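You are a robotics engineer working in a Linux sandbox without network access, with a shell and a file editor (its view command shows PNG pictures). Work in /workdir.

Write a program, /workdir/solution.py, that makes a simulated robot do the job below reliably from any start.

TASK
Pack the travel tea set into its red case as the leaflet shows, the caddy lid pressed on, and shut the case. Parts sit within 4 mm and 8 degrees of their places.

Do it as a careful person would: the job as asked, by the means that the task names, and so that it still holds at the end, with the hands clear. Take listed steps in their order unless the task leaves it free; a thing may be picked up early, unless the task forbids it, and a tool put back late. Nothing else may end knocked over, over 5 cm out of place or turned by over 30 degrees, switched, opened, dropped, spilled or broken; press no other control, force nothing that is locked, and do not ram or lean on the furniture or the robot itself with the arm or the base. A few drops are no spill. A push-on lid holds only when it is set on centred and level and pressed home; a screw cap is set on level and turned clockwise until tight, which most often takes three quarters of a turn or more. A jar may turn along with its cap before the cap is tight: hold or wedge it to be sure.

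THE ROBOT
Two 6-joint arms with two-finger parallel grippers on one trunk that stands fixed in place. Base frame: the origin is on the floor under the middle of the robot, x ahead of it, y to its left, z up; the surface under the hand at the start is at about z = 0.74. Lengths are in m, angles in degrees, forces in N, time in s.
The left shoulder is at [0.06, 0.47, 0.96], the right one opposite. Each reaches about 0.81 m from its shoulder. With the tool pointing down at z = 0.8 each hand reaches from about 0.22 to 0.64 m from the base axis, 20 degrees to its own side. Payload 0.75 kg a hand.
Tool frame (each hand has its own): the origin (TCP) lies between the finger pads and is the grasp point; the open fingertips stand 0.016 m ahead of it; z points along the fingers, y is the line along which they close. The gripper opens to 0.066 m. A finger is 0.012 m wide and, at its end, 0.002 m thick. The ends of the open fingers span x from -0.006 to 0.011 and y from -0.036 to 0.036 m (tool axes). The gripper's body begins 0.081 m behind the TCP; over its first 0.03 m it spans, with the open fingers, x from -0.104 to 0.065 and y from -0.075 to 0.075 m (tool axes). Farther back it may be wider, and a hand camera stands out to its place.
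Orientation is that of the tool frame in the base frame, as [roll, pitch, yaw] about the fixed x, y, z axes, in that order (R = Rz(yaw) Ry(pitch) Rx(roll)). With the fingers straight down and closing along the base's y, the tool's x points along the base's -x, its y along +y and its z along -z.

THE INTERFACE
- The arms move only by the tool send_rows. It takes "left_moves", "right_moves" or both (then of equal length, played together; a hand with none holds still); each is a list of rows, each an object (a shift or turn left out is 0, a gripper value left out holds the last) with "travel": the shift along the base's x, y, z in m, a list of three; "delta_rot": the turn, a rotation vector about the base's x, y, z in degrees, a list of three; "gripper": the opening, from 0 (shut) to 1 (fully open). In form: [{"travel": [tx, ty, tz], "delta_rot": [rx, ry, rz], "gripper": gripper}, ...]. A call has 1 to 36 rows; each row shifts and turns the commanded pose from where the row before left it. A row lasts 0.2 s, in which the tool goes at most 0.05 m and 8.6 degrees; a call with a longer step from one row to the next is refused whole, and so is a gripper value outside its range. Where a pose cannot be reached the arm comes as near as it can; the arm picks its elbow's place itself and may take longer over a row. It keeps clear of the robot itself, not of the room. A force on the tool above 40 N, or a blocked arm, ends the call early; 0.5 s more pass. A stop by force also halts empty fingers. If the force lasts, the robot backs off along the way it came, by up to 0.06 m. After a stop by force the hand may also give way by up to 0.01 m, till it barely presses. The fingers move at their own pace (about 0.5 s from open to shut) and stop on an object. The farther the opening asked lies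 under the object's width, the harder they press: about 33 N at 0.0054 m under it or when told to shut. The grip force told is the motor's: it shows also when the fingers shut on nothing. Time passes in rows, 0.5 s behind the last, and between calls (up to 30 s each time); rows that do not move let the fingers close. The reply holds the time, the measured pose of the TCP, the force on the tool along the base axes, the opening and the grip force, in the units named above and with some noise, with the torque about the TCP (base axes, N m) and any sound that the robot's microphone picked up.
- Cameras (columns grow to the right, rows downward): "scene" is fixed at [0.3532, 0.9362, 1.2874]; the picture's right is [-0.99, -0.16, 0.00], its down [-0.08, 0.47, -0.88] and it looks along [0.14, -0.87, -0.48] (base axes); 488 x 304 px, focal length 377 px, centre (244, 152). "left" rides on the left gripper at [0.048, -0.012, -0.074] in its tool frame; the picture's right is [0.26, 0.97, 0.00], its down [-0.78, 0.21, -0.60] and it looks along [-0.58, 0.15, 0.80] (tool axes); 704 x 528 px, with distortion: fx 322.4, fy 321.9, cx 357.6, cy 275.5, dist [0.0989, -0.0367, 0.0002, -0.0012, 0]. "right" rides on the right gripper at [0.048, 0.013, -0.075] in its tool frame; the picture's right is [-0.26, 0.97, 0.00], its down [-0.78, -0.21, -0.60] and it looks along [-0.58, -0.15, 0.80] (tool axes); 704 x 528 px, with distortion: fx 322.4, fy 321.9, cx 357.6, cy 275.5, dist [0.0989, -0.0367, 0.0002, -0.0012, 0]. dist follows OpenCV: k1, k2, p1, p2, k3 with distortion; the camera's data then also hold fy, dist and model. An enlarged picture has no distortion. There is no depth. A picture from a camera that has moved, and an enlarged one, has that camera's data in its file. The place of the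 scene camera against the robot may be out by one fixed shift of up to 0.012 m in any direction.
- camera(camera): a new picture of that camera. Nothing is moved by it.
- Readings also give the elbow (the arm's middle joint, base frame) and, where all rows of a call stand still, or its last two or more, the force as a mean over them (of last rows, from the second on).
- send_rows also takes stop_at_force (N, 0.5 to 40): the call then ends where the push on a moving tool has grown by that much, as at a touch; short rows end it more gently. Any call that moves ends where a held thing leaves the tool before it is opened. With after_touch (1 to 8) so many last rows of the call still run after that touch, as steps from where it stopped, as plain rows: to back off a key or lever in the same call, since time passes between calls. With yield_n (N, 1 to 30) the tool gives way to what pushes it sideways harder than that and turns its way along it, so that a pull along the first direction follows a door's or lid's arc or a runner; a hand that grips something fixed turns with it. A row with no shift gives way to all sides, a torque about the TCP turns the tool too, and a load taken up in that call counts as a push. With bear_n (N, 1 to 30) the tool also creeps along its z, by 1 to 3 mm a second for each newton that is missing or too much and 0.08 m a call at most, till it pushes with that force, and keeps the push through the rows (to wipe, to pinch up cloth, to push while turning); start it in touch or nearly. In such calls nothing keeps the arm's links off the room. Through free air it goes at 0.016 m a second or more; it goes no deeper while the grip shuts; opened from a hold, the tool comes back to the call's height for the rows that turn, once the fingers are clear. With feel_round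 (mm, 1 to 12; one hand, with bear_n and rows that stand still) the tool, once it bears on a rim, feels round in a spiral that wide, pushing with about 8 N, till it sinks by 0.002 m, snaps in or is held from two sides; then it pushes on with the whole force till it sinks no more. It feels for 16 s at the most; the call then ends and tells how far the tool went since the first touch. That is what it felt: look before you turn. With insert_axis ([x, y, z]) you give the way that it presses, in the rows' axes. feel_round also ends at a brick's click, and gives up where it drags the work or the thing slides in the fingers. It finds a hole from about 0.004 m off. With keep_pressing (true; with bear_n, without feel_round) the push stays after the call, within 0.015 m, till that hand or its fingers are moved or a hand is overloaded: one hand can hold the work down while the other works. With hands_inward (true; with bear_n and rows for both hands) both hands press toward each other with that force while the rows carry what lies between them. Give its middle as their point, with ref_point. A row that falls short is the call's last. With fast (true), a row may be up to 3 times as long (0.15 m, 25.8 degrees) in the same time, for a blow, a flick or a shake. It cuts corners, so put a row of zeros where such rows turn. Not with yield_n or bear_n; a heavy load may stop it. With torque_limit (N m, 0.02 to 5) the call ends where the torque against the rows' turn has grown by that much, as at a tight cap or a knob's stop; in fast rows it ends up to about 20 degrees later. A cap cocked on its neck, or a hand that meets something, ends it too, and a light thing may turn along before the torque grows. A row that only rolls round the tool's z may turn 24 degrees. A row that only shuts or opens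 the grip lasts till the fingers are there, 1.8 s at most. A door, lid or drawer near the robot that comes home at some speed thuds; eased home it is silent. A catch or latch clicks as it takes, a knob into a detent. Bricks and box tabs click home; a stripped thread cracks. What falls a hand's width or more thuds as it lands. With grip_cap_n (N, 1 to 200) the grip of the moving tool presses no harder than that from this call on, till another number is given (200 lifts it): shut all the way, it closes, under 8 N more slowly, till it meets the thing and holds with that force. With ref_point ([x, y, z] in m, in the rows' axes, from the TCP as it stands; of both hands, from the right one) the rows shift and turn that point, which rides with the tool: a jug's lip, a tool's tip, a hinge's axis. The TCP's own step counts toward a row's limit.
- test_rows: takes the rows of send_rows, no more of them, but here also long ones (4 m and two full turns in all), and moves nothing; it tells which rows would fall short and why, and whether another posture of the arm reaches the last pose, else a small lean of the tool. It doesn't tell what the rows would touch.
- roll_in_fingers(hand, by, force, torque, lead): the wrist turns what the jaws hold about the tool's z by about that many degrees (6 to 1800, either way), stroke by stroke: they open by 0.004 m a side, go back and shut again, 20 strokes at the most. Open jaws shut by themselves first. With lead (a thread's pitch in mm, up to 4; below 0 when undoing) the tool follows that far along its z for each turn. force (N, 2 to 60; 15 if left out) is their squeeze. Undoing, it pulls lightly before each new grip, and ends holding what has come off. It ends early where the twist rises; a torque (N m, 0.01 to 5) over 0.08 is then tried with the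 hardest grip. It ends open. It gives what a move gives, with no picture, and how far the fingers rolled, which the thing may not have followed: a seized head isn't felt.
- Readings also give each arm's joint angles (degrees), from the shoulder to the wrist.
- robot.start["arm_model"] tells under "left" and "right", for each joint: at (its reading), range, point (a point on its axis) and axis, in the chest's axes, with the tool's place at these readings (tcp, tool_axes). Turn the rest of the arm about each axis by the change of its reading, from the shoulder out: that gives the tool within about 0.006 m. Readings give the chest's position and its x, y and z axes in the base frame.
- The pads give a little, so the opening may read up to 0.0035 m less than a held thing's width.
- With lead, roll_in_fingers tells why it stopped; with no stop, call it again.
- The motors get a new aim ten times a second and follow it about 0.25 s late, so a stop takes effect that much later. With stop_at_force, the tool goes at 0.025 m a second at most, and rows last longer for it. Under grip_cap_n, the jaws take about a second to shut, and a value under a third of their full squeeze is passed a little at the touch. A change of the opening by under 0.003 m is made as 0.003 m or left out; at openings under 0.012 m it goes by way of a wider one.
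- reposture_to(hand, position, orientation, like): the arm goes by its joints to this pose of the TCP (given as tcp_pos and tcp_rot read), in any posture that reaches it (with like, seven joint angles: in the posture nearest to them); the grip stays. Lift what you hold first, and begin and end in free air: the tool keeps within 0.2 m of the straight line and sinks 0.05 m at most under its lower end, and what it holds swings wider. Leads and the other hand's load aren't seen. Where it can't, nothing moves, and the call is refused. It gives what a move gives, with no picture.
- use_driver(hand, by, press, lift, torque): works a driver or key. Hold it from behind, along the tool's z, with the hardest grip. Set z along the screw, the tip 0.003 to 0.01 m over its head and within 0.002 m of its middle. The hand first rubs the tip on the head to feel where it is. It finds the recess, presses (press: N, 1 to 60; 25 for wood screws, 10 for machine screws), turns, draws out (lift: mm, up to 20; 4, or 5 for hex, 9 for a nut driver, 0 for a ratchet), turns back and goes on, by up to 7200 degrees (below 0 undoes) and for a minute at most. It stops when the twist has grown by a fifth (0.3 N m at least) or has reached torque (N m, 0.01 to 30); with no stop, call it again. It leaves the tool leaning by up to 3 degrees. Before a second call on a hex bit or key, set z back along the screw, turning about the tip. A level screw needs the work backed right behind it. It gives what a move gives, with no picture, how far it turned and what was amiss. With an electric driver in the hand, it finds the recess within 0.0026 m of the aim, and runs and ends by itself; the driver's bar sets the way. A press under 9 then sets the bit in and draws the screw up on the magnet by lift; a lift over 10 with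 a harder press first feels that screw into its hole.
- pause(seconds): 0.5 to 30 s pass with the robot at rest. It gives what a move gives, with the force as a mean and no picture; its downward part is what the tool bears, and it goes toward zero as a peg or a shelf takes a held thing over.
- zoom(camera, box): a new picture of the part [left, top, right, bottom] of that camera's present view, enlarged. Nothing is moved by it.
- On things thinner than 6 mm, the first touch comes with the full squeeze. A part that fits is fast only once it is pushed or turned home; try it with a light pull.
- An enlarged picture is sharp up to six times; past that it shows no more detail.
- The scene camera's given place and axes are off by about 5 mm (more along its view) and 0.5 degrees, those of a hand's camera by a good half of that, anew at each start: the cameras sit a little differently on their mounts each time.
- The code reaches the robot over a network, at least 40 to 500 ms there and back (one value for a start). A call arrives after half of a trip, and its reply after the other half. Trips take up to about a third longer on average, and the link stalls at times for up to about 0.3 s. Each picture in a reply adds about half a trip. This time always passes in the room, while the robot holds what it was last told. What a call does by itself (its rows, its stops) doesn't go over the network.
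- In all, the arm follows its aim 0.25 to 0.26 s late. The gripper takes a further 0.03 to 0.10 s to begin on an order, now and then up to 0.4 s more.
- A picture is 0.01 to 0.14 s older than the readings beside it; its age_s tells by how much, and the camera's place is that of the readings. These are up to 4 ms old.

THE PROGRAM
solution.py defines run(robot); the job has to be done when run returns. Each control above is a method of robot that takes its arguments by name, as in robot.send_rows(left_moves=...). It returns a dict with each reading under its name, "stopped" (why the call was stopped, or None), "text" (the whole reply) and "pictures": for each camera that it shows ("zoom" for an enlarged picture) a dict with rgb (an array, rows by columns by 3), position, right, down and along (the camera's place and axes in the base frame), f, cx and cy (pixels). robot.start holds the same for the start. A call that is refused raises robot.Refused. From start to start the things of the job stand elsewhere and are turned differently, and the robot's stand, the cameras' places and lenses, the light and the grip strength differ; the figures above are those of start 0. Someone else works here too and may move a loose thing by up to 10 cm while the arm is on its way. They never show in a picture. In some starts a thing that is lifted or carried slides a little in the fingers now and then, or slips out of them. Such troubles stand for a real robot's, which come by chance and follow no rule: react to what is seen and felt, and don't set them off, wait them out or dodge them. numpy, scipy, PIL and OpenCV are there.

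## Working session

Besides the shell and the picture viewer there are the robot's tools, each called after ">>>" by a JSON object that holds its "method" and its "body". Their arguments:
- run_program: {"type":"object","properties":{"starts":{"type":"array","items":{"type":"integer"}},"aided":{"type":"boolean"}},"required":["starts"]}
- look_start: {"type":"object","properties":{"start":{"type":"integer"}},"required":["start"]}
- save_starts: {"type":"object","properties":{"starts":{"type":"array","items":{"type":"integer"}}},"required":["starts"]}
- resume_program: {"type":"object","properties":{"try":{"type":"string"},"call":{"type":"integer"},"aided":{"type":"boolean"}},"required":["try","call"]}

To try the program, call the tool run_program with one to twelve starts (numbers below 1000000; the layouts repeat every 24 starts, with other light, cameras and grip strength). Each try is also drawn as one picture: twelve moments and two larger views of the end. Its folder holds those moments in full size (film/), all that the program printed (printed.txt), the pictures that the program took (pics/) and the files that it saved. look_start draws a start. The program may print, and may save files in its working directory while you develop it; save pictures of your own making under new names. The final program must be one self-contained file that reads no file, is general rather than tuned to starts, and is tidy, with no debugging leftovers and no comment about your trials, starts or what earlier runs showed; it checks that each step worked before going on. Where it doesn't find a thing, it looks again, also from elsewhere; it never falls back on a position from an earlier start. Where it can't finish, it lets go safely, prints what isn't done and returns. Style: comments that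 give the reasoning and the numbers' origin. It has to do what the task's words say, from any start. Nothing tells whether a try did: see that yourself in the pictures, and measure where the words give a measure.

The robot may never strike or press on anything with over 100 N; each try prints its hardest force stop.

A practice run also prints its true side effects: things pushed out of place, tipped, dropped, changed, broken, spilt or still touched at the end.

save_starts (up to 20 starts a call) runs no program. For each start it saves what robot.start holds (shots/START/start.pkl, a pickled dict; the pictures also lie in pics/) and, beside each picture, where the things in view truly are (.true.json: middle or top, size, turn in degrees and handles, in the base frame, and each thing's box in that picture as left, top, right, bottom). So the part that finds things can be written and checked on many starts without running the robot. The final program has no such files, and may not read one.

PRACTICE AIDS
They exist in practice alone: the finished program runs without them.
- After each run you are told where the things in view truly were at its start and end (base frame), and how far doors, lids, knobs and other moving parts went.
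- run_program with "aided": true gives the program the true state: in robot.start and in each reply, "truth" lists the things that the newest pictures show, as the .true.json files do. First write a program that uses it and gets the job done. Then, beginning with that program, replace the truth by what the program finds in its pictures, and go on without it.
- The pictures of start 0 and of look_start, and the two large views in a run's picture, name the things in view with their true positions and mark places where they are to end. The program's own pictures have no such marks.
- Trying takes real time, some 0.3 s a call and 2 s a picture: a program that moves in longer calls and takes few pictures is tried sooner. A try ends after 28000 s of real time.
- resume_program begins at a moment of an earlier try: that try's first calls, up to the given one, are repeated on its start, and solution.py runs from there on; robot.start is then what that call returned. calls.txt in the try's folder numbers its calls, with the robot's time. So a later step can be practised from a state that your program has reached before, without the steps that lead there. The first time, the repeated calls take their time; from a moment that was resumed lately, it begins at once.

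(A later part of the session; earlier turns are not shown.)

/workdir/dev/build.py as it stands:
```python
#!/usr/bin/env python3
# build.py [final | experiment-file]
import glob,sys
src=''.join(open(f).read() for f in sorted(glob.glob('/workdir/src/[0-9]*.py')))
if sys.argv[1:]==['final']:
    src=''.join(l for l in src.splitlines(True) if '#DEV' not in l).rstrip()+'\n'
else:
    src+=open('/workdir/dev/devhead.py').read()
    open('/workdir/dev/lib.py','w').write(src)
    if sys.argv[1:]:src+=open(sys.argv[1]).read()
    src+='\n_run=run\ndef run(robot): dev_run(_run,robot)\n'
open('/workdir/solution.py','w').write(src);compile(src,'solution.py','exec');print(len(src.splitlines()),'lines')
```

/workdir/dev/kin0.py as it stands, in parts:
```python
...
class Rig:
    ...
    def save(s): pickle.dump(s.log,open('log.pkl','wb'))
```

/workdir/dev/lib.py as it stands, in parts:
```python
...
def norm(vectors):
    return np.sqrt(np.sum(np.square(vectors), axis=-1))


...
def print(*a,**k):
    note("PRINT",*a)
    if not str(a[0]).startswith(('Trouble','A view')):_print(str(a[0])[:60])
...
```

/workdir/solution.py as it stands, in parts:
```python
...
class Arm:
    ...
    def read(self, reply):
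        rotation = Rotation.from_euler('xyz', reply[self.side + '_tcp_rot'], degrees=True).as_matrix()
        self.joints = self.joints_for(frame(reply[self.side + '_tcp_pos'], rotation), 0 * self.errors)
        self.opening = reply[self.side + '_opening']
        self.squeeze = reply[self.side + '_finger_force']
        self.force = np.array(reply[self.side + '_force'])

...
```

>>> {"method": "run_program", "body": {"starts": [3], "aided": true}}

```text
start 3: the program ran to its end; ended at 245 s after 98 calls; force stops 0; side effects: none; picture: runs/039_start3/film.png
truly, at the start (base frame, m): tea case middle [0.418, -0.01, 0.756], turned -83.0 degrees; clay teapot middle [0.318, -0.262, 0.769], turned 133.0 degrees; infuser basket middle [0.519, 0.233, 0.762], turned 35.0 degrees; teapot lid middle [0.43, -0.478, 0.752], turned -77.0 degrees; porcelain jug middle [0.287, 0.306, 0.774], turned -58.0 degrees; brass strainer middle [0.413, -0.287, 0.752], turned 9.0 degrees; small tea caddy middle [0.338, 0.21, 0.77], turned 151.0 degrees; caddy stopper middle [0.503, 0.495, 0.75], turned 53.0 degrees; small tea cup middle [0.381, 0.295, 0.758], turned -63.0 degrees; small tea cup middle [0.383, 0.444, 0.758], turned 40.0 degrees; small tea cup middle [0.547, -0.24, 0.758], turned 8.0 degrees; small tea cup middle [0.298, -0.41, 0.758], turned 46.0 degrees; bamboo tongs middle [0.585, 0.484, 0.748], turned 91.0 degrees; bamboo scoop middle [0.7, -0.268, 0.748], turned 127.0 degrees; caddy lid middle [0.486, -0.399, 0.756], turned -22.0 degrees; tea case lid middle [0.61, 0.012, 0.874], turned to 102.0 degrees (shut 0.0, open 102.0)
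truly, at the end (base frame, m): tea case middle [0.418, -0.01, 0.756], turned -83.0 degrees; clay teapot middle [0.318, -0.262, 0.769], turned 133.0 degrees; infuser basket middle [0.519, 0.233, 0.762], turned 35.0 degrees; teapot lid middle [0.43, -0.478, 0.752], turned -77.0 degrees; porcelain jug middle [0.287, 0.306, 0.774], turned -58.0 degrees; brass strainer middle [0.413, -0.287, 0.752], turned 9.0 degrees; small tea caddy middle [0.338, 0.21, 0.77], turned 151.0 degrees; caddy stopper middle [0.503, 0.495, 0.75], turned 53.0 degrees; small tea cup middle [0.381, 0.295, 0.758], turned -63.0 degrees; small tea cup middle [0.383, 0.444, 0.758], turned 40.0 degrees; small tea cup middle [0.547, -0.24, 0.758], turned 8.0 degrees; small tea cup middle [0.298, -0.41, 0.758], turned 46.0 degrees; bamboo tongs middle [0.585, 0.484, 0.748], turned 91.0 degrees; bamboo scoop middle [0.7, -0.268, 0.748], turned 127.0 degrees; caddy lid middle [0.486, -0.399, 0.756], turned -22.0 degrees
truly, parts that move: tea case lid turns from 0 (shut) to 102 (open) degrees: 102 at the start, 102 to 102 on the way, 102 at the end
The tea set is packed and the case is shut.
```

```bash
cd /workdir && grep adjust runs/039_start3/notes.txt | head; python3 dev/build.py final && wc solution.py && grep -nE "DEV|note\(|truth|pickle|open\(" solution.py; awk 'length>120' solution.py | wc -l; python3 -c "import ast;ast.parse(open('solution.py').read())"; ls src dev | head -150 | tr '\n' ' '
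```

```text
[24] adjust 11 rms=0.58 case=[422.9,-11.9,-83.67]
[48] adjust 22 rms=0.76 case=[420.78,-9.18,-83.41]
[48] adjust 22 rms=0.76 case=[420.78,-9.18,-83.41]
[72] adjust 11 rms=0.61 case=[422.6,-11.64,-83.64]
[96] adjust 22 rms=0.83 case=[420.89,-9.39,-83.44]
[96] adjust 22 rms=0.83 case=[420.89,-9.39,-83.44]
2541 lines
  2541  16877 132812 solution.py
0
dev: DB8.pkl E8.pkl P.pkl S8.pkl S8b.pkl V.pkl att.sh build.py cam.py devhead.py fin.py fit0.py j.py kin0.py l0.png l14.png l15.png l16.png l17.png l5.png lag.py lay0.png lay1.png layouts.py leaf.png lib.py m.png m1.png m2.png mont.py mv.py mv2.py n.sh o1.txt o2.txt parts.png plot.py pp.sh replay.py sc0.png sc1.png show.py snap.py sp.py spout.pkl sub.py t1.py t10.py t100.py t101.py t102.py t11.py t12.py t13.py t14.py t15.py t16.py t17.py t18.py t19.py t2.py t20.py t21.py t22.py t23.py t24.py t25.py t26.py t27.py t28.py t29.py t3.py t30.py t31.py t32.py t33.py t34.py t35.py t36.py t37.py t4.py t40.py t41.py t42.py t43.py t44.py t45.py t46.py t47.py t48.py t49.py t5.py t50.py t51.py t52.py t53.py t54.py t55.py t56.py t57.py t58.py t59.py t6.py t60.py t61.py t62.py t63.py t64.py t65.py t66.py t67.py t68.py t69.py t7.py t70.py t71.py t72.py t73.py t74.py t8.py t80.py t81.py t82.py t83.py t84.py t85.py t86.py t87.py t88.py t89.py t9.py t90.py t91.py t92.py t93.py t94.py t95.py t95.sh t96.py t97.py t98.py t98.sh t99.py tq.py tr.py tro.sh x1.py x10.py x11.py 
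```

>>> {"method": "run_program", "body": {"starts": [100,101]}}

```text
start 100: the program ran to its end; ended at 1325 s after 984 calls; force stops 0; side effects: none; picture: runs/040_start100/film.png
truly, at the start (base frame, m): tea case middle [0.41, -0.06, 0.756], turned -90.0 degrees; clay teapot middle [0.435, -0.472, 0.769], turned -164.0 degrees; infuser basket middle [0.527, 0.176, 0.762], turned 121.0 degrees; teapot lid middle [0.581, -0.265, 0.752], turned 152.0 degrees; porcelain jug middle [0.263, 0.16, 0.774], turned 84.0 degrees; brass strainer middle [0.341, -0.269, 0.752], turned 79.0 degrees; small tea caddy middle [0.346, 0.151, 0.77], turned 91.0 degrees; caddy stopper middle [0.44, 0.141, 0.75], turned 148.0 degrees; small tea cup middle [0.315, 0.362, 0.758], turned -157.0 degrees; small tea cup middle [0.36, 0.246, 0.758], turned 20.0 degrees; small tea cup middle [0.423, -0.309, 0.758], turned -15.0 degrees; small tea cup middle [0.325, -0.462, 0.758], turned 95.0 degrees; bamboo tongs middle [0.448, 0.31, 0.748], turned -102.0 degrees; bamboo scoop middle [0.552, -0.426, 0.748], turned 40.0 degrees; caddy lid middle [0.292, -0.383, 0.756], turned -122.0 degrees; tea case lid middle [0.603, -0.06, 0.874], turned to 102.0 degrees (shut 0.0, open 102.0)
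truly, at the end (base frame, m): tea case middle [0.421, -0.072, 0.756], turned -88.0 degrees; clay teapot middle [0.469, 0.028, 0.783], turned -87.0 degrees; infuser basket middle [0.476, 0.029, 0.798], turned 106.0 degrees; teapot lid middle [0.476, 0.03, 0.826], turned 140.0 degrees; porcelain jug middle [0.475, -0.064, 0.787], turned -87.0 degrees; brass strainer middle [0.48, -0.064, 0.818], turned 46.0 degrees; small tea caddy middle [0.483, -0.154, 0.784], turned 100.0 degrees; small tea cup middle [0.353, 0.035, 0.772], turned 167.0 degrees; small tea cup middle [0.355, -0.038, 0.772], turned 32.0 degrees; small tea cup middle [0.358, -0.11, 0.772], turned 10.0 degrees; bamboo tongs middle [0.417, -0.014, 0.771], turned -88.0 degrees; bamboo scoop middle [0.422, -0.163, 0.771], turned 92.0 degrees; caddy lid middle [0.483, -0.154, 0.818], turned -88.0 degrees; tea case lid middle [0.419, -0.072, 0.829], turned to -0.0 degrees (shut 0.0, open 102.0)
truly, parts that move: tea case lid turns from 0 (shut) to 102 (open) degrees: 102 at the start, -0 to 102 on the way, -0 at the end
Trouble: the tongs does not go into its seat
The tea set is packed and the case is shut.

start 101: the program ran to its end; ended at 1280 s after 848 calls; force stops 0; side effects: none; picture: runs/040_start101/film.png
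truly, at the start (base frame, m): tea case middle [0.512, -0.039, 0.756], turned -86.0 degrees; clay teapot middle [0.283, -0.167, 0.769], turned -20.0 degrees; infuser basket middle [0.472, 0.274, 0.762], turned 38.0 degrees; teapot lid middle [0.331, -0.475, 0.752], turned 174.0 degrees; porcelain jug middle [0.368, 0.248, 0.774], turned 167.0 degrees; brass strainer middle [0.552, -0.479, 0.752], turned -153.0 degrees; small tea caddy middle [0.281, 0.232, 0.77], turned -31.0 degrees; caddy stopper middle [0.442, 0.46, 0.75], turned -5.0 degrees; small tea cup middle [0.569, 0.481, 0.758], turned -65.0 degrees; small tea cup middle [0.339, 0.105, 0.758], turned 164.0 degrees; small tea cup middle [0.697, -0.209, 0.758], turned -165.0 degrees; small tea cup middle [0.395, -0.328, 0.758], turned -99.0 degrees; bamboo tongs middle [0.477, 0.374, 0.748], turned 5.0 degrees; bamboo scoop middle [0.298, -0.294, 0.748], turned -67.0 degrees; caddy lid middle [0.512, -0.289, 0.756], turned 6.0 degrees; tea case lid middle [0.705, -0.026, 0.874], turned to 102.0 degrees (shut 0.0, open 102.0)
truly, at the end (base frame, m): tea case middle [0.374, 0.007, 0.756], turned -83.0 degrees; clay teapot middle [0.412, 0.111, 0.783], turned -84.0 degrees; infuser basket middle [0.419, 0.113, 0.798], turned 17.0 degrees; teapot lid middle [0.418, 0.113, 0.826], turned -62.0 degrees; porcelain jug middle [0.425, 0.019, 0.787], turned -82.0 degrees; brass strainer middle [0.431, 0.021, 0.818], turned -99.0 degrees; small tea caddy middle [0.443, -0.068, 0.784], turned 17.0 degrees; small tea cup middle [0.296, 0.106, 0.772], turned -122.0 degrees; small tea cup middle [0.305, 0.034, 0.772], turned 164.0 degrees; small tea cup middle [0.324, -0.109, 0.772], turned -73.0 degrees; bamboo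 tongs middle [0.363, 0.063, 0.771], turned -82.0 degrees; bamboo scoop middle [0.383, -0.084, 0.771], turned 98.0 degrees; caddy lid middle [0.443, -0.068, 0.818], turned 33.0 degrees
truly, parts that move: tea case lid turns from 0 (shut) to 102 (open) degrees: 102 at the start, -0 to 102 on the way, -0 at the end
Trouble: the teapot is not where it was
The tea set is packed and the case is shut.
```

```bash
cd /workdir && md5sum solution.py && cp solution.py /tmp/solution_final_a.py && ls runs | tail -4 && ls runs/040_start100 && ls runs/040_start100/pics | wc -l && ls runs/040_start100/pics | tail -20
```

```text
e4512df06aa41703f7c401708a4a1c77  solution.py
038_start90
039_start3
040_start100
040_start101
calls.txt
film
film.png
pics
printed.txt
solution.py
298
930_right.json
930_right.png
949_right.json
949_right.png
951_right.json
951_right.png
959_right.json
959_right.png
962_right.json
962_right.png
964_right.json
964_right.png
985_right.json
985_right.png
987_right.json
987_right.png
989_right.json
989_right.png
991_right.json
991_right.png
```

View /workdir/runs/040_start100/film.png

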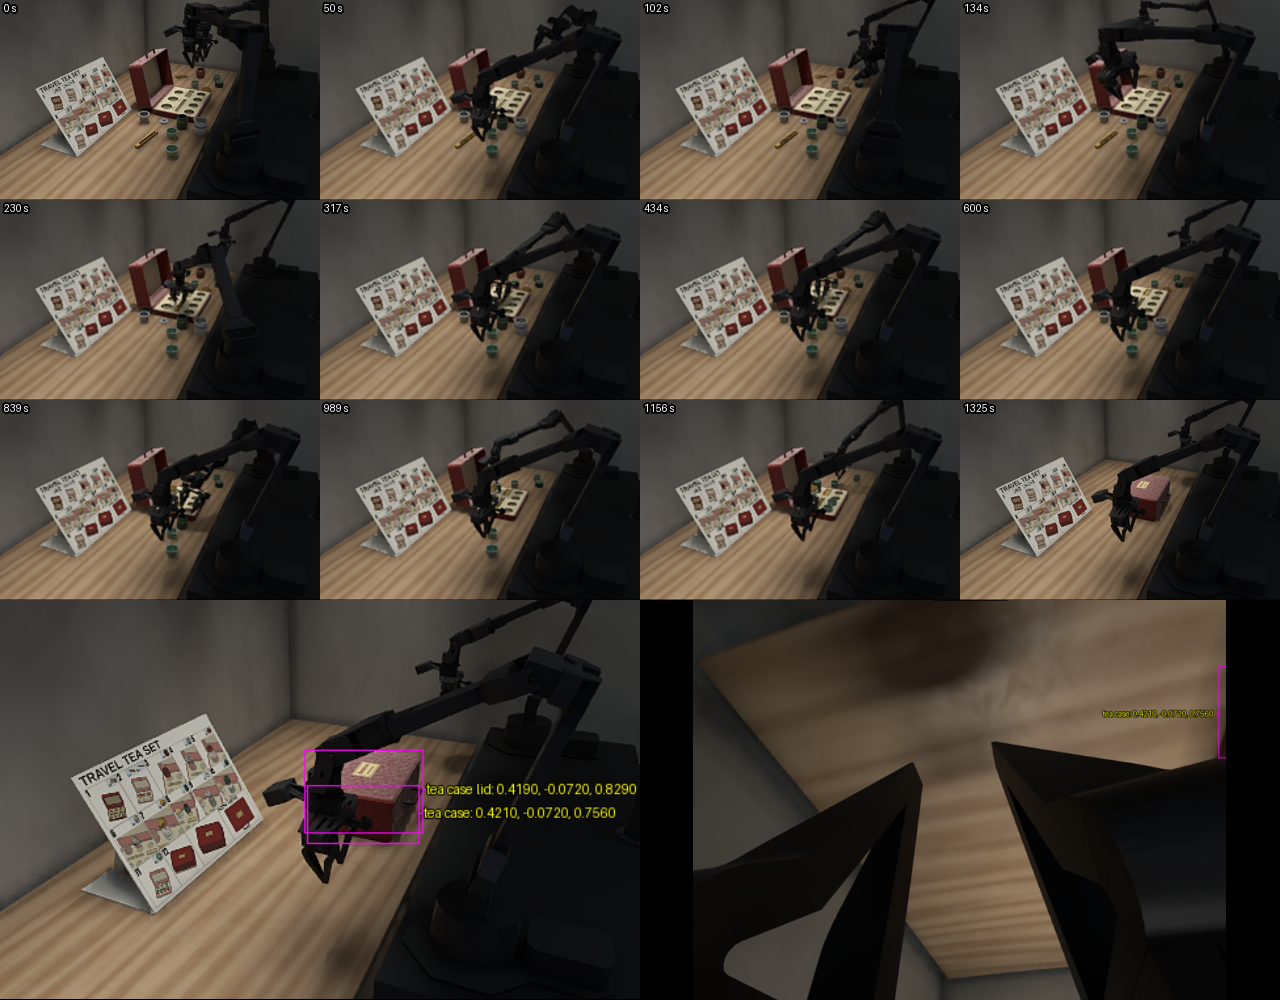

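```bash
cd /workdir && wc -l src/* && cat src/90_packing.py | grep -v "#DEV"
```

```text
   191 src/10_geometry.py
   232 src/20_things.py
   279 src/30_arm.py
   264 src/40_vision.py
   155 src/50_finding.py
   430 src/60_scene.py
   363 src/70_planning.py
   197 src/80_watching.py
   465 src/90_packing.py
  2576 total


# ---------------------------------------------------------------- packing

FIRM = 34                                   # N: push fits and catches take up to 25, the joints' friction some more


class Packer(Watcher):
    """Does the job, looking before and after each step."""

    unsure = False                          # whether there has been trouble since things were last seen
    under_way = False                       # whether a slide of the case has been begun and not ended

    # -- taking and leaving

    def reach_down(self, arm, tool):
        """Lowers the open fingers round what they are to grip."""
        left = arm.creep(PAD, carry(tool, PAD[None])[0], 7 * MM, 20 * MM)
        arm.relax()
        if left > 3 * MM:
            raise Trouble('something is in the way of the fingers')

    def take(self, arm, part, grip):
        arm.width = width_in(part, grip)
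        self.travel(arm, backed_off(part, part.pose @ grip), opening_for(arm.width))
        view = View(arm)
        self.see_part([view], part)
        self.review(view, but=part)
        arm.settle(clear_of(part, part.pose @ grip), 3 * MM)
        self.reach_down(arm, part.pose @ grip)
        self.see_part([View(arm)], part)
        arm.set_fingers(arm.width - 10 * MM)            # far enough under its width for the full squeeze
        arm.held, arm.hold = part, inverse(arm.tool) @ part.pose
        arm.hold[1, 3] -= carry(arm.hold @ grip, PAD[None])[0, 1]       # the fingers centre it
        arm.hold = inverse(settled(part, inverse(arm.hold)[None])[0])
        arm.settle(shifted(arm.tool, (HOVER + part.depth * bool(self.supports(part, part.pose))) * UP), 6 * MM)
        self.see_held(View(arm))

    def carry_over(self, arm, pose, height):
        """Brings the held part above a pose. Returns the turn, if any, that it is best set down with."""
        strain, turns = self.strain(arm, arm.held, pose, inverse(arm.hold)[None], spare=0)
        if not np.isfinite(strain[0]):
            raise Trouble(f'the {arm.held.name} cannot be set down as it is held')
        self.travel(arm, shifted(pose @ turns[0] @ inverse(arm.hold), height * UP))
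        return turns[0]

    def let_go(self, arm):
        """Opens the fingers and lifts them off. Returns a view from there."""
        part = arm.held
        arm.relax()
        part.pose, arm.held = arm.tool @ arm.hold, None
        arm.set_fingers(opening_for(arm.width))
        gripping = arm.tool
        arm.settle(clear_of(part, gripping), 5 * MM)
        arm.glide(backed_off(part, gripping))
        return View(arm)

    def set_aside(self, arm, pose):
        part = arm.held
        pose = pose @ self.carry_over(arm, pose, HOVER)
        view = View(arm)
        self.see_held(view)
        self.review(view)
        arm.settle(shifted(pose @ inverse(arm.hold), HOVER / 2 * UP), 3 * MM)
        arm.touch_down(arm.hold[:3, 3], pose[:3, 3])
        view = self.let_go(arm)
        part.pose = upright((*part.pose[:2, 3], TABLE), yaw_of(part.pose))
        self.see_part([view], part)

    def put_down(self, arm):
        """Sets the held part on the table, at a place from which it can be taken afresh."""
        seating = self.seating(arm.held)
        for onward in (seating, np.zeros(seating.shape)):       # in a grip that will seat it, or else in any
            pose = self.stopover(arm.held, arm, inverse(arm.hold)[None], np.zeros(1), onward)[2]
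            if pose is not None:
                return self.set_aside(arm, pose)
        raise Trouble(f'there is no place to put the {arm.held.name} down')

    def stand_up(self, arm):
        """Sets the toppled part in the fingers on its foot, and looks which way round it then stands."""
        arm.hold = arm.hold @ arm.held.rest
        part = arm.held = self.exchange(arm.held, arm.held.standing)
        part.seen_at(arm.tool @ arm.hold)
        self.put_down(arm)
        self.lose(part)
        self.find_lost()

    # -- seating

    def take_aim(self, arm):
        """One picture of the held part and its seat: most errors are the same for both, and drop out."""
        view, part = View(arm), arm.held
        if not self.see_held(view):
            raise Trouble(f'the {part.name} cannot be made out in the fingers')
        self.see_case(view)
        if part.below is not None:
            fit = self.fit_home([view], part.below, 2 * MM)
            if fit.hits > 25 and fit.share > 0.5:
                # It is off its own seat by no more than its play. The rest is an error in the case's place.
                off = (fit.pose - part.below.seat(self.case))[:3, 3]
                self.put_case(shifted(self.case, off * (1 - part.below.play / max(norm(off), part.below.play))))
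                part.below.pose = fit.pose

    def insert(self, arm, seat, beyond):
        """Lowers the held part into a seat, or else lifts it off again. Tells whether it is well inside."""
        part = arm.held
        # A bar's length is hard to judge. So the end by the camera goes in first, a little short, and
        # slides up to the slot's end, aiming that far beyond it; the slot's sides then guide the rest.
        ahead = np.array([part.is_bar * np.sign(arm.hold[0, 0]), 0, 0])
        first = arm.hold @ frame(part.radius * ahead)
        entry = seat @ frame((part.radius - 3.5 * MM) * ahead, turn('y', 4 * DEG * ahead[0]))
        inside, onward = entry[:3, 3] + (part.depth - 3 * MM) * UP, seat[:3, :3] @ ahead
        # Only a little way up: should the stopper have caught after all, the caddy stays in its hole.
        above = shifted(entry @ inverse(first), (part.depth + 8 * MM) * UP)
        arm.settle(above, 3 * MM)
        arm.creep(first[:3, 3], inside + 5.5 * MM * UP, 3 * MM, 20 * MM)
        if arm.creep(first[:3, 3], inside, 1.5 * MM, 7 * MM) < 1.5 * MM:
            if part.is_bar:
                arm.creep(first[:3, 3], inside + (4.5 * MM + beyond) * onward, 2 * MM, 7 * MM, onward)
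            gripped = carry(inverse(arm.hold), PAD[None]) * np.abs(ahead)
            left = arm.creep(carry(arm.hold, gripped)[0], carry(seat, gripped + beyond * ahead)[0],
                             3 * MM, (3 if part.is_tight else 9) * MM)
            if part.is_tight or left < 0.6 * part.depth:    # what is tight goes no deeper by itself
                return True
        arm.glide(above)
        return False

    def work_in(self, arm, spin):
        """Aims and inserts until the held part is in its seat. Tells whether it got there."""
        part = arm.held
        for attempt in range(5 if part.is_bar else 10):     # each miss swings a bar further in the fingers
            self.take_aim(arm)
            # If it keeps landing on the rim, the aim itself may be off: it is then varied, along a spiral.
            varied = turn('z', 2.4 * attempt) @ (0.15 * MM * max(attempt - 1, 0), 0, 0)
            seat = shifted(part.seat(self.case) @ spin, varied)
            tools = shifted(seat @ inverse(arm.hold), np.outer((0, part.depth + 8 * MM), UP))
            if arm.leeway(tools).min() < -8 * DEG:          # it has swung so far that the hand can't follow
                break
            if self.insert(arm, seat, (1 + 0.7 * attempt) * MM):
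                return True
        return False

    def seat(self, arm):
        part = arm.held
        spin = self.carry_over(arm, part.seat(self.case), part.depth + HOVER)
        if not self.work_in(arm, spin):
            self.put_down(arm)
            raise Trouble(f'the {part.name} does not go into its seat')
        view = self.let_go(arm)
        self.see_case(view)
        part.pose = part.seat(self.case) @ spin
        if not part.period:
            self.see_part([view], part)
        if part.period or not (part.is_tight or self.sits_well(part)):
            self.see_from_above(part, view)

    def misfit(self, part):
        """How far a part is off its seat, as a share of the 4 mm allowed, or of 6 of the 8 degrees."""
        off = inverse(part.seat(self.case)) @ part.pose
        aside = carry(off, part.height / 2 * UP[None])[0, :2]
        proud = np.max(part.corners(off)[:, 2]) - np.max(part.corners(np.eye(4))[:, 2])
        twist = wrap(yaw_of(off), part.period) if part.period else 0
        return max(norm([*aside, proud]) / (4 * MM), norm([tilt_of(off), twist, part.roll]) / (6 * DEG))

    def sits_well(self, part):
        return part.is_home or (not part.snaps and self.misfit(part) < 1)

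    def press(self, places, without):
        """Presses on one of the places with shut fingers, harder and harder until something snaps in.

        Returns how far above the place the fingertips were in the end.
        """
        arm, tool, tip = self.plan_push(places, without)
        place = carry(tool, tip[None])[0]
        self.travel(arm, shifted(tool, HOVER * UP), 0)
        arm.settle(shifted(tool, HOVER / 2 * UP), 3 * MM)
        arm.touch_down(tip, place)
        touching, height = arm.joints, (arm.place_of(tip) - place)[2]
        for push in np.arange(6, FIRM + 1, 4):
            if self.heard_catch():
                break
            try:
                arm.bear_down(touching, push)
            except Trouble:
                if push < 30:
                    raise
                break                       # with the friction that it reads, the robot's own limit is reached
            height = (arm.place_of(tip) - place)[2]
        arm.relax()
        arm.glide(shifted(tool, HOVER * UP))
        arm.set_fingers(0.03)               # so that the camera sees between them
        return height

    def heard_catch(self):
        return any(sound in arm.heard for arm in self.arms for sound in ('snap', 'click'))

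    def listen_afresh(self):
        for arm in self.arms:
            arm.heard = ''

    def press_home(self, part):
        top = carry(part.pose, part.height * UP[None])
        proud = top[0, 2] + self.press(top, [part]) - part.seat(self.case)[2, 3] - part.height
        part.is_home = self.heard_catch()
        view = View(self.busy)
        self.see_case(view)
        self.see_part([view], part)
        if not part.snaps:                  # on the caddy's rim, the stopper would be felt 7 mm proud
            part.is_home = abs(proud) < 3 * MM and self.misfit(part) < 1.6

    def bring(self, part, arm, grip, stopover):
        try:
            self.take(arm, part, grip)
            self.listen_afresh()
            if stopover is not None:
                self.set_aside(arm, stopover)
            elif isinstance(part, Toppled):
                self.stand_up(arm)
            else:
                self.seat(arm)
        except Trouble:
            part.failed.append((arm, grip))
            raise

    def move(self, part, keep_off=None):
        """Brings a part to its seat or a step nearer to it; with keep_off, out of the way of these solids."""
        for _ in range(4):
            try:
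                plan = self.plan(part, keep_off)
            except Trouble:
                if keep_off or self.can_pack(part):
                    self.bring(*self.plan_clearing(part, keep_off))
                else:
                    self.place_case()
            else:
                return self.bring(part, *plan)
        raise Trouble(f'the {part.name} stays hemmed in')

    def uncover(self, part):
        """Sets aside what sits on a part that has to be packed anew."""
        for other in self.parts[::-1]:
            if part in self.supports(other, other.pose):
                other.packed = False
                self.move(other, case_solids(self.case))

    def pack(self, part):
        presses = 0
        for _ in range(6):
            if self.sits_well(part) and (presses or part.is_home or not part.is_tight):
                part.pose = upright((*part.pose[:2, 3], part.seat(self.case)[2, 3]), yaw_of(part.pose))
                part.packed = True
                return
            if part.is_tight and self.misfit(part) < 2.8 and presses < 3:
                self.press_home(part)
                presses += 1
            else:
                self.uncover(part)
                self.move(part)
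                presses = 0
        raise Trouble(f'the {part.name} does not come to sit in its place')

    def sort_cups(self):
        """The cups are alike, so each is to go to the hole on its own side."""
        cups = [part for part in self.loose_parts() if part.kind == 'cup']
        poses = sorted((cup.pose for cup in cups), key=lambda pose: (inverse(self.case) @ pose)[0, 3])
        for cup, pose in zip(cups, poses):
            cup.pose = pose

    def inspect(self):
        """Looks for packed parts that are out of place, by what shows: the top of each stack, and the spouts."""
        packed = [part for part in self.parts if part.packed]
        if not packed:
            return
        tops = {part.stack: part for part in packed}.values()
        points = np.concatenate([carry(part.pose, part.outline[::12, 0]) for part in tops])
        views = self.anchored(self.scan(self.nearest_first(points.mean(0))[0], points, 3, (0.18, 0.3)))
        if not views:
            raise Trouble('the packed case cannot be seen')
        for part in packed:
            if part in tops:
                self.see_part(views, part)
            if part.spout is not None:
                seen = [self.hide(view, part.spout, part.pose, [part]).trace(part.spout, part.pose)[2]
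                        for view in views]
                if np.sum(seen) > len(part.spout) / 2:
                    part.pose = turned_to_spout(views, part, part.pose)
            if part in tops or part.spout is not None:
                part.packed = self.sits_well(part)

    def pack_all(self):
        """Packs the parts in their order. The case is looked over after any trouble, and at the end."""
        for _ in range(2 * len(self.parts)):
            unpacked = [part.standing for part in self.parts if not part.packed]
            if not unpacked:
                return
            troubles = self.insist(self.pack, unpacked[0])
            if troubles or len(unpacked) == 1:
                self.insist(self.inspect)
        raise Trouble('the parts do not stay in their places')

    # -- the case

    def stroke(self, path):
        """Pinches the foam and slides the case some way along a path. Returns the rest of the path."""
        arm, grip, width, steps = self.plan_stroke(path)
        self.travel(arm, shifted(self.case @ grip, 0.04 * UP), opening_for(width))
        view = View(arm)
        self.see_case(view)
        self.review(view)
        arm.settle(shifted(self.case @ grip, 0.02 * UP), 3 * MM)
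        self.reach_down(arm, self.case @ grip)
        arm.set_fingers(width - 10 * MM)
        hold, trim = inverse(arm.tool) @ self.case, arm.trim
        try:
            for case in path[:steps]:
                arm.follow(shifted(case @ inverse(hold), MM * UP), pace=0.3)
                # The trim makes up for the case's drag, but must not build up against the table.
                arm.trim = trim + 0.8 * (arm.trim - trim)
        finally:
            arm.trim, case = trim, arm.tool @ hold
            self.put_case(upright((*case[:2, 3], FOAM_TOP), yaw_of(case)))
        arm.relax()
        arm.set_fingers(opening_for(width))
        arm.settle(shifted(arm.tool, 0.04 * UP), 6 * MM)
        self.find_case_again()
        return path[steps:]

    def place_case(self):
        """Slides the case to where the hands can work in it, unless they can as it stands."""
        for _ in range(3):
            if not self.under_way and self.is_workable():
                return
            self.under_way = False
            goal, swing, parts = self.plan_case()
            path = self.slide_to(goal, swing)
            # What the tray and the open lid sweep over, with 2 cm to spare.
            swept = [Solid.between(case, (-0.18, -0.135, -0.03), (0.18, 0.23, 0.03)) for case in path[::-3]]
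            for part in parts:
                self.move(part, swept + case_solids(goal))
            self.under_way = True
            while len(path):
                path = self.stroke(path)
            self.under_way = False

    def lower_lid(self):
        """Leads the lid down by its handle, held so lightly that the bar turns in the fingers."""
        cost, arm, rows = self.plan_lid()
        if not np.isfinite(cost):
            raise Trouble('neither hand can reach the handle')
        tools = np.concatenate([self.handle_grips(row[0], row[None, 1:]) for row in rows])
        back = frame((0, 0, -0.03))
        self.travel(arm, tools[0] @ back, 24 * MM)
        arm.settle(tools[0], 2 * MM)
        arm.send([arm.aim] * 6, 0, grip_cap_n=8)
        for tool, angle in zip(tools[1:], rows[1:, 0]):
            if not 3 * MM < arm.opening < 15 * MM:          # the bar is 10 mm thick, and the pads give
                raise Trouble('the handle is not in the fingers')
            arm.follow(tool, pace=0.3 if angle > 10 * DEG else 0.1, free=False)
            self.lid_angle = angle
        arm.relax()
        arm.set_fingers(20 * MM, grip_cap_n=200)
        arm.glide(arm.tool @ back)

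    def shut(self):
        if self.lid_angle > 4 * DEG:
            self.listen_afresh()
            self.lower_lid()
        near_front = grid(span(60, 30) * MM, (-85 * MM,), (HINGE[2] + LID_DEPTH,))
        height = self.press(carry(self.case, near_front), ['lid'])
        if not self.heard_catch() and height > 3 * MM:
            raise Trouble('the lid does not go down')

    # -- going on after trouble

    def withdraw(self, arm):
        """Frees the hand from whatever it was at: straight up, or back along the fingers if there is more room."""
        arm.relax()
        if arm.held:
            with contextlib.suppress(Trouble):
                self.feel_held(arm)
        if not arm.held and arm.squeeze > 3:
            arm.set_fingers(opening_for(arm.opening), grip_cap_n=200)
        steps = grid((0,), (0,), np.arange(0.01, 0.051, 0.01))
        ways = [shifted(arm.tool, steps), arm.tool @ frame(-steps)][:1 if arm.held else 2]
        ways = [way[np.minimum.accumulate(arm.leeway(way)) > -3 * DEG] for way in ways]
        solids = self.solids([arm.held, 'lost'])
        rooms = [min(arm.clearance(way, solids, arm.opening).min(), 2 * MM) if len(way) else -1 for way in ways]
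        if max(rooms) > -1:
            arm.follow(ways[np.argmax(rooms)])

    def regroup(self):
        """After trouble nothing is taken for granted: the hand is freed, and the things are seen afresh."""
        self.withdraw(self.busy)
        if self.lid_angle < LID_OPEN:
            self.see_lid()
        else:
            self.find_case_again()
        self.find_lost()
        for arm in self.arms:
            if arm.held:
                self.put_down(arm)
        for _ in range(6):
            toppled = [part for part in self.parts if isinstance(part, Toppled)]
            if not toppled:
                return
            self.move(toppled[0])
        raise Trouble(f'the {toppled[0].name} does not come to stand')

    def insist(self, step, *things):
        """Tries a step until it works. Returns how often there was trouble."""
        for attempt in range(7):
            try:
                if self.unsure:
                    self.regroup()
                self.unsure = False
                step(*things)
                return attempt
            except Trouble as trouble:
                print('Trouble:', trouble)
                self.unsure = True
        raise Trouble('no way on was found')

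    def do_job(self):
        self.calibrate()
        self.survey()
        with contextlib.suppress(Trouble):  # it is tried again when a part can't be packed otherwise
            self.insist(self.place_case)
        self.sort_cups()
        self.pack_all()
        self.insist(self.shut)

    def clear_hands(self):
        for arm in sorted(self.arms, key=lambda arm: arm is not self.busy):
            try:
                if arm.held:
                    self.put_down(arm)
                self.park(arm)
            except Trouble as trouble:
                print(f'The {arm.side} hand stays where it is:', trouble)


def run(robot):
    packer = Packer(robot)
    try:
        packer.do_job()
        print('The tea set is packed and the case is shut.')
    except Trouble as trouble:
        unpacked = [part.name for part in packer.parts if not part.packed]
        print(f'Not done, as {trouble}. The case is not shut. Not packed:', ', '.join(unpacked) or 'nothing')
        with contextlib.suppress(Trouble):
            packer.withdraw(packer.busy)
    packer.clear_hands()
```

```bash
cd /workdir && tail -70 runs/040_start100/calls.txt | cut -c1-140; ls runs/040_start100/pics/*.png | tail -16; ls runs/040_start100/film
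```

```text
915 1218.8 s send_rows
916 1219.6 s send_rows
917 1220.5 s send_rows
918 1221.3 s send_rows
919 1222.2 s send_rows
920 1223.0 s send_rows
921 1223.8 s send_rows
922 1224.7 s send_rows
923 1225.5 s send_rows
924 1226.3 s send_rows
925 1227.2 s send_rows
926 1228.0 s send_rows
927 1228.9 s send_rows
928 1229.7 s send_rows
929 1231.0 s send_rows
930 1232.9 s send_rows
931 1234.8 s send_rows
932 1234.9 s camera
933 1238.6 s send_rows
934 1238.7 s camera
935 1240.9 s send_rows
936 1241.0 s camera
937 1243.1 s send_rows
938 1243.2 s camera
939 1256.0 s send_rows
940 1258.0 s send_rows
941 1260.8 s send_rows
942 1262.7 s send_rows
943 1264.5 s send_rows
944 1266.2 s send_rows
945 1267.9 s send_rows
946 1269.5 s send_rows
947 1271.2 s send_rows
948 1272.8 s send_rows
949 1274.5 s send_rows
950 1276.1 s send_rows
951 1277.8 s send_rows
952 1279.5 s send_rows
953 1281.3 s send_rows
954 1283.2 s send_rows
955 1285.0 s send_rows
956 1286.8 s send_rows
957 1289.7 s send_rows
958 1292.3 s send_rows
959 1293.1 s send_rows
960 1294.4 s send_rows
961 1296.4 s send_rows
962 1299.5 s send_rows
963 1301.3 s send_rows
964 1302.7 s send_rows
965 1303.6 s send_rows
966 1304.4 s send_rows
967 1305.2 s send_rows
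968 1306.1 s send_rows
969 1306.9 s send_rows
970 1307.8 s send_rows
971 1308.7 s send_rows
972 1309.5 s send_rows
973 1310.3 s send_rows
974 1311.2 s send_rows
975 1312.1 s send_rows
976 1312.9 s send_rows
977 1313.7 s send_rows
978 1314.5 s send_rows
979 1315.4 s send_rows
980 1316.3 s send_rows
981 1318.2 s send_rows
982 1319.5 s send_rows
983 1323.5 s send_rows
984 1325.0 s send_rows
runs/040_start100/pics/888_left.png
runs/040_start100/pics/890_left.png
runs/040_start100/pics/913_left.png
runs/040_start100/pics/917_right.png
runs/040_start100/pics/925_right.png
runs/040_start100/pics/928_right.png
runs/040_start100/pics/930_right.png
runs/040_start100/pics/949_right.png
runs/040_start100/pics/951_right.png
runs/040_start100/pics/959_right.png
runs/040_start100/pics/962_right.png
runs/040_start100/pics/964_right.png
runs/040_start100/pics/985_right.png
runs/040_start100/pics/987_right.png
runs/040_start100/pics/989_right.png
runs/040_start100/pics/991_right.png
00_0s.png
01_50s.png
02_102s.png
03_134s.png
04_230s.png
05_317s.png
06_434s.png
07_600s.png
08_839s.png
09_989s.png
10_1156s.png
11_1325s.png
```

```bash
cd /workdir && cat > dev/last.py <<'EOF'
import sys, glob, re
from PIL import Image, ImageDraw
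rows=[]
for d in sys.argv[1:]:
    f=sorted(glob.glob(f'runs/{d}/pics/*.png'),key=lambda p:int(re.search(r'/(\d+)_[a-z]+\.png',p).group(1)))[-4:]
    rows.append((d,f))
W,H=440,330
m=Image.new('RGB',(4*W,H*len(rows)))
for r,(d,f) in enumerate(rows):
    for c,p in enumerate(f):
        m.paste(Image.open(p).convert('RGB').resize((W,H),Image.LANCZOS),(c*W,r*H))
        ImageDraw.Draw(m).text((c*W+3,r*H+3),d+' '+p.split('/')[-1],fill='yellow')
m.save('/tmp/last.png')
EOF
python3 dev/last.py 040_start100 040_start101; ls runs/040_start100/pics | grep -c true; cat runs/040_start100/printed.txt
```

```text
0
Trouble: the tongs does not go into its seat
The tea set is packed and the case is shut.
```

View /tmp/last.png

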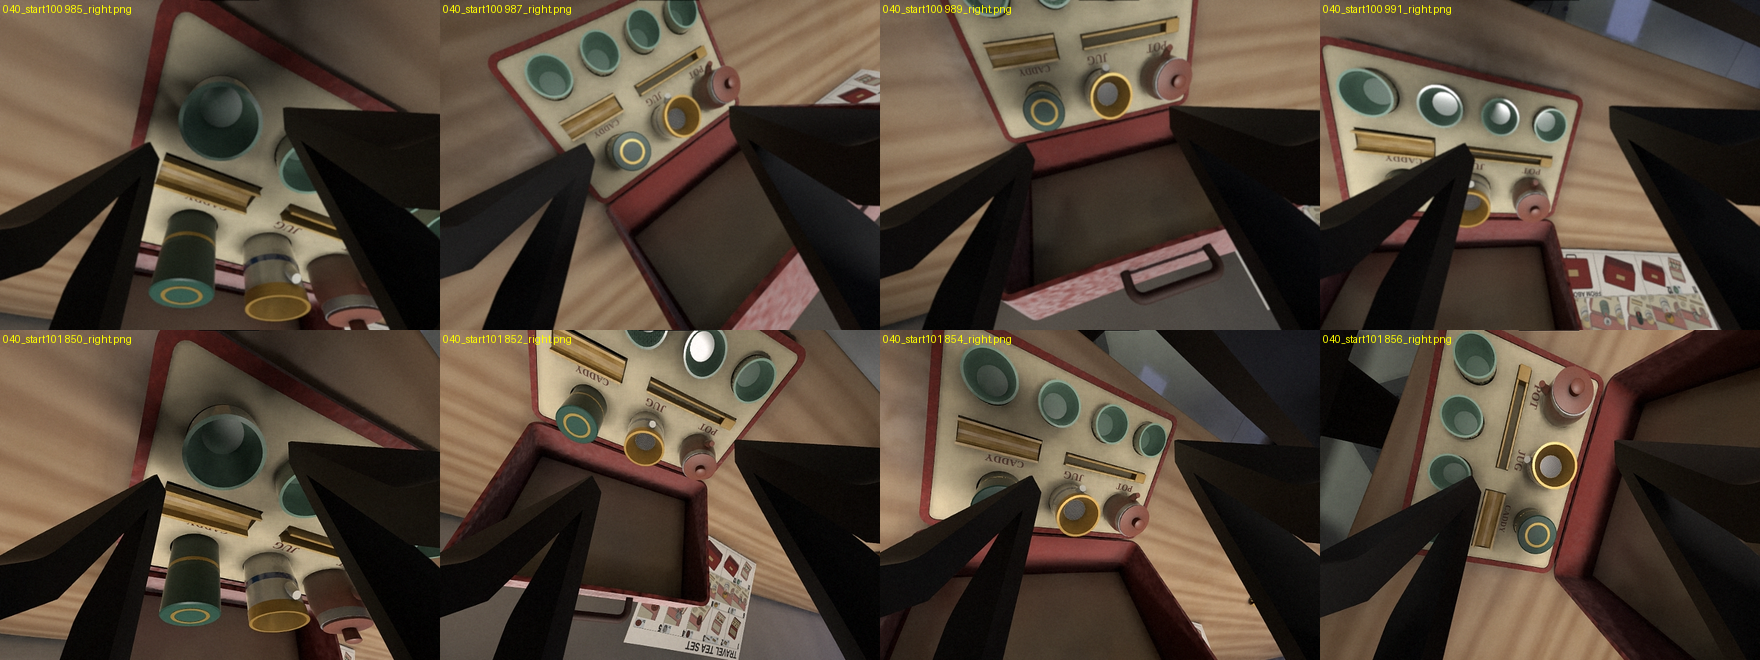

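```bash
cd /workdir && cat > dev/chk.py <<'EOF'
"""stdin: per start a line 'START case x y yaw | kind x y z yaw | ...' (mm) -> worst errors"""
import sys, numpy as np
SEAT=dict(pot=(-98,50.7,783),bas=(-98,57.7,798),pl=(-98,57.7,826),jug=(-6,52.7,787),str=(-6,57.7,818),cad=(84,57.7,784),
          sto=(84,57.7,817.5),cl=(84,57.7,818),ton=(-58,-4.4,771),sco=(90,-4.4,771))
for line in sys.stdin:
    if not line.strip(): continue
    items=[i.split() for i in line.split('|')]
    s,_,cx,cy,cw=items[0]; cx,cy,cw=map(float,(cx,cy,cw)); a=np.radians(cw)
    R=np.array([[np.cos(a),np.sin(a)],[-np.sin(a),np.cos(a)]]); out=[]
    for it in items[1:]:
        k=it[0]; v=list(map(float,it[1:])); p=np.r_[R@(np.array(v[:2])-(cx,cy)),v[2]]
        e=min(np.linalg.norm(p-q) for q in ([(x,-64.5,772) for x in(-108,-36,36,108)] if k=='cup' else [SEAT[k]]))
        t=''
        if len(v)>3:
            per=180 if k=='sco' else 360; t='/%.0f°'%((v[3]-cw+per/2)%per-per/2)
        out.append(f'{k} {e:.1f}{t}')
    print(s,' '.join(out))
EOF
python3 dev/chk.py <<'EOF'
100 case 421 -72 -88|pot 469 28 783 -87|bas 476 29 798|pl 476 30 826|jug 475 -64 787 -87|str 480 -64 818|cad 483 -154 784|cup 353 35 772|cup 355 -38 772|cup 358 -110 772|ton 417 -14 771 -88|sco 422 -163 771 92|cl 483 -154 818
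101 case 374 7 -83|pot 412 111 783 -84|bas 419 113 798|pl 418 113 826|jug 425 19 787 -82|str 431 21 818|cad 443 -68 784|cup 296 106 772|cup 305 34 772|cup 324 -109 772|ton 363 63 771 -82|sco 383 -84 771 98|cl 443 -68 818
EOF
```

```text
100 pot 0.8/1° bas 1.3 pl 2.2 jug 1.6/1° str 1.5 cad 1.4 cup 1.3 cup 0.4 cup 0.3 ton 2.4/0° sco 2.4/0° cl 1.4
101 pot 0.7/-1° bas 1.7 pl 2.2 jug 0.7/1° str 1.1 cad 2.0 cup 0.9 cup 1.1 cup 1.3 ton 1.1/1° sco 2.7/1° cl 2.0
```

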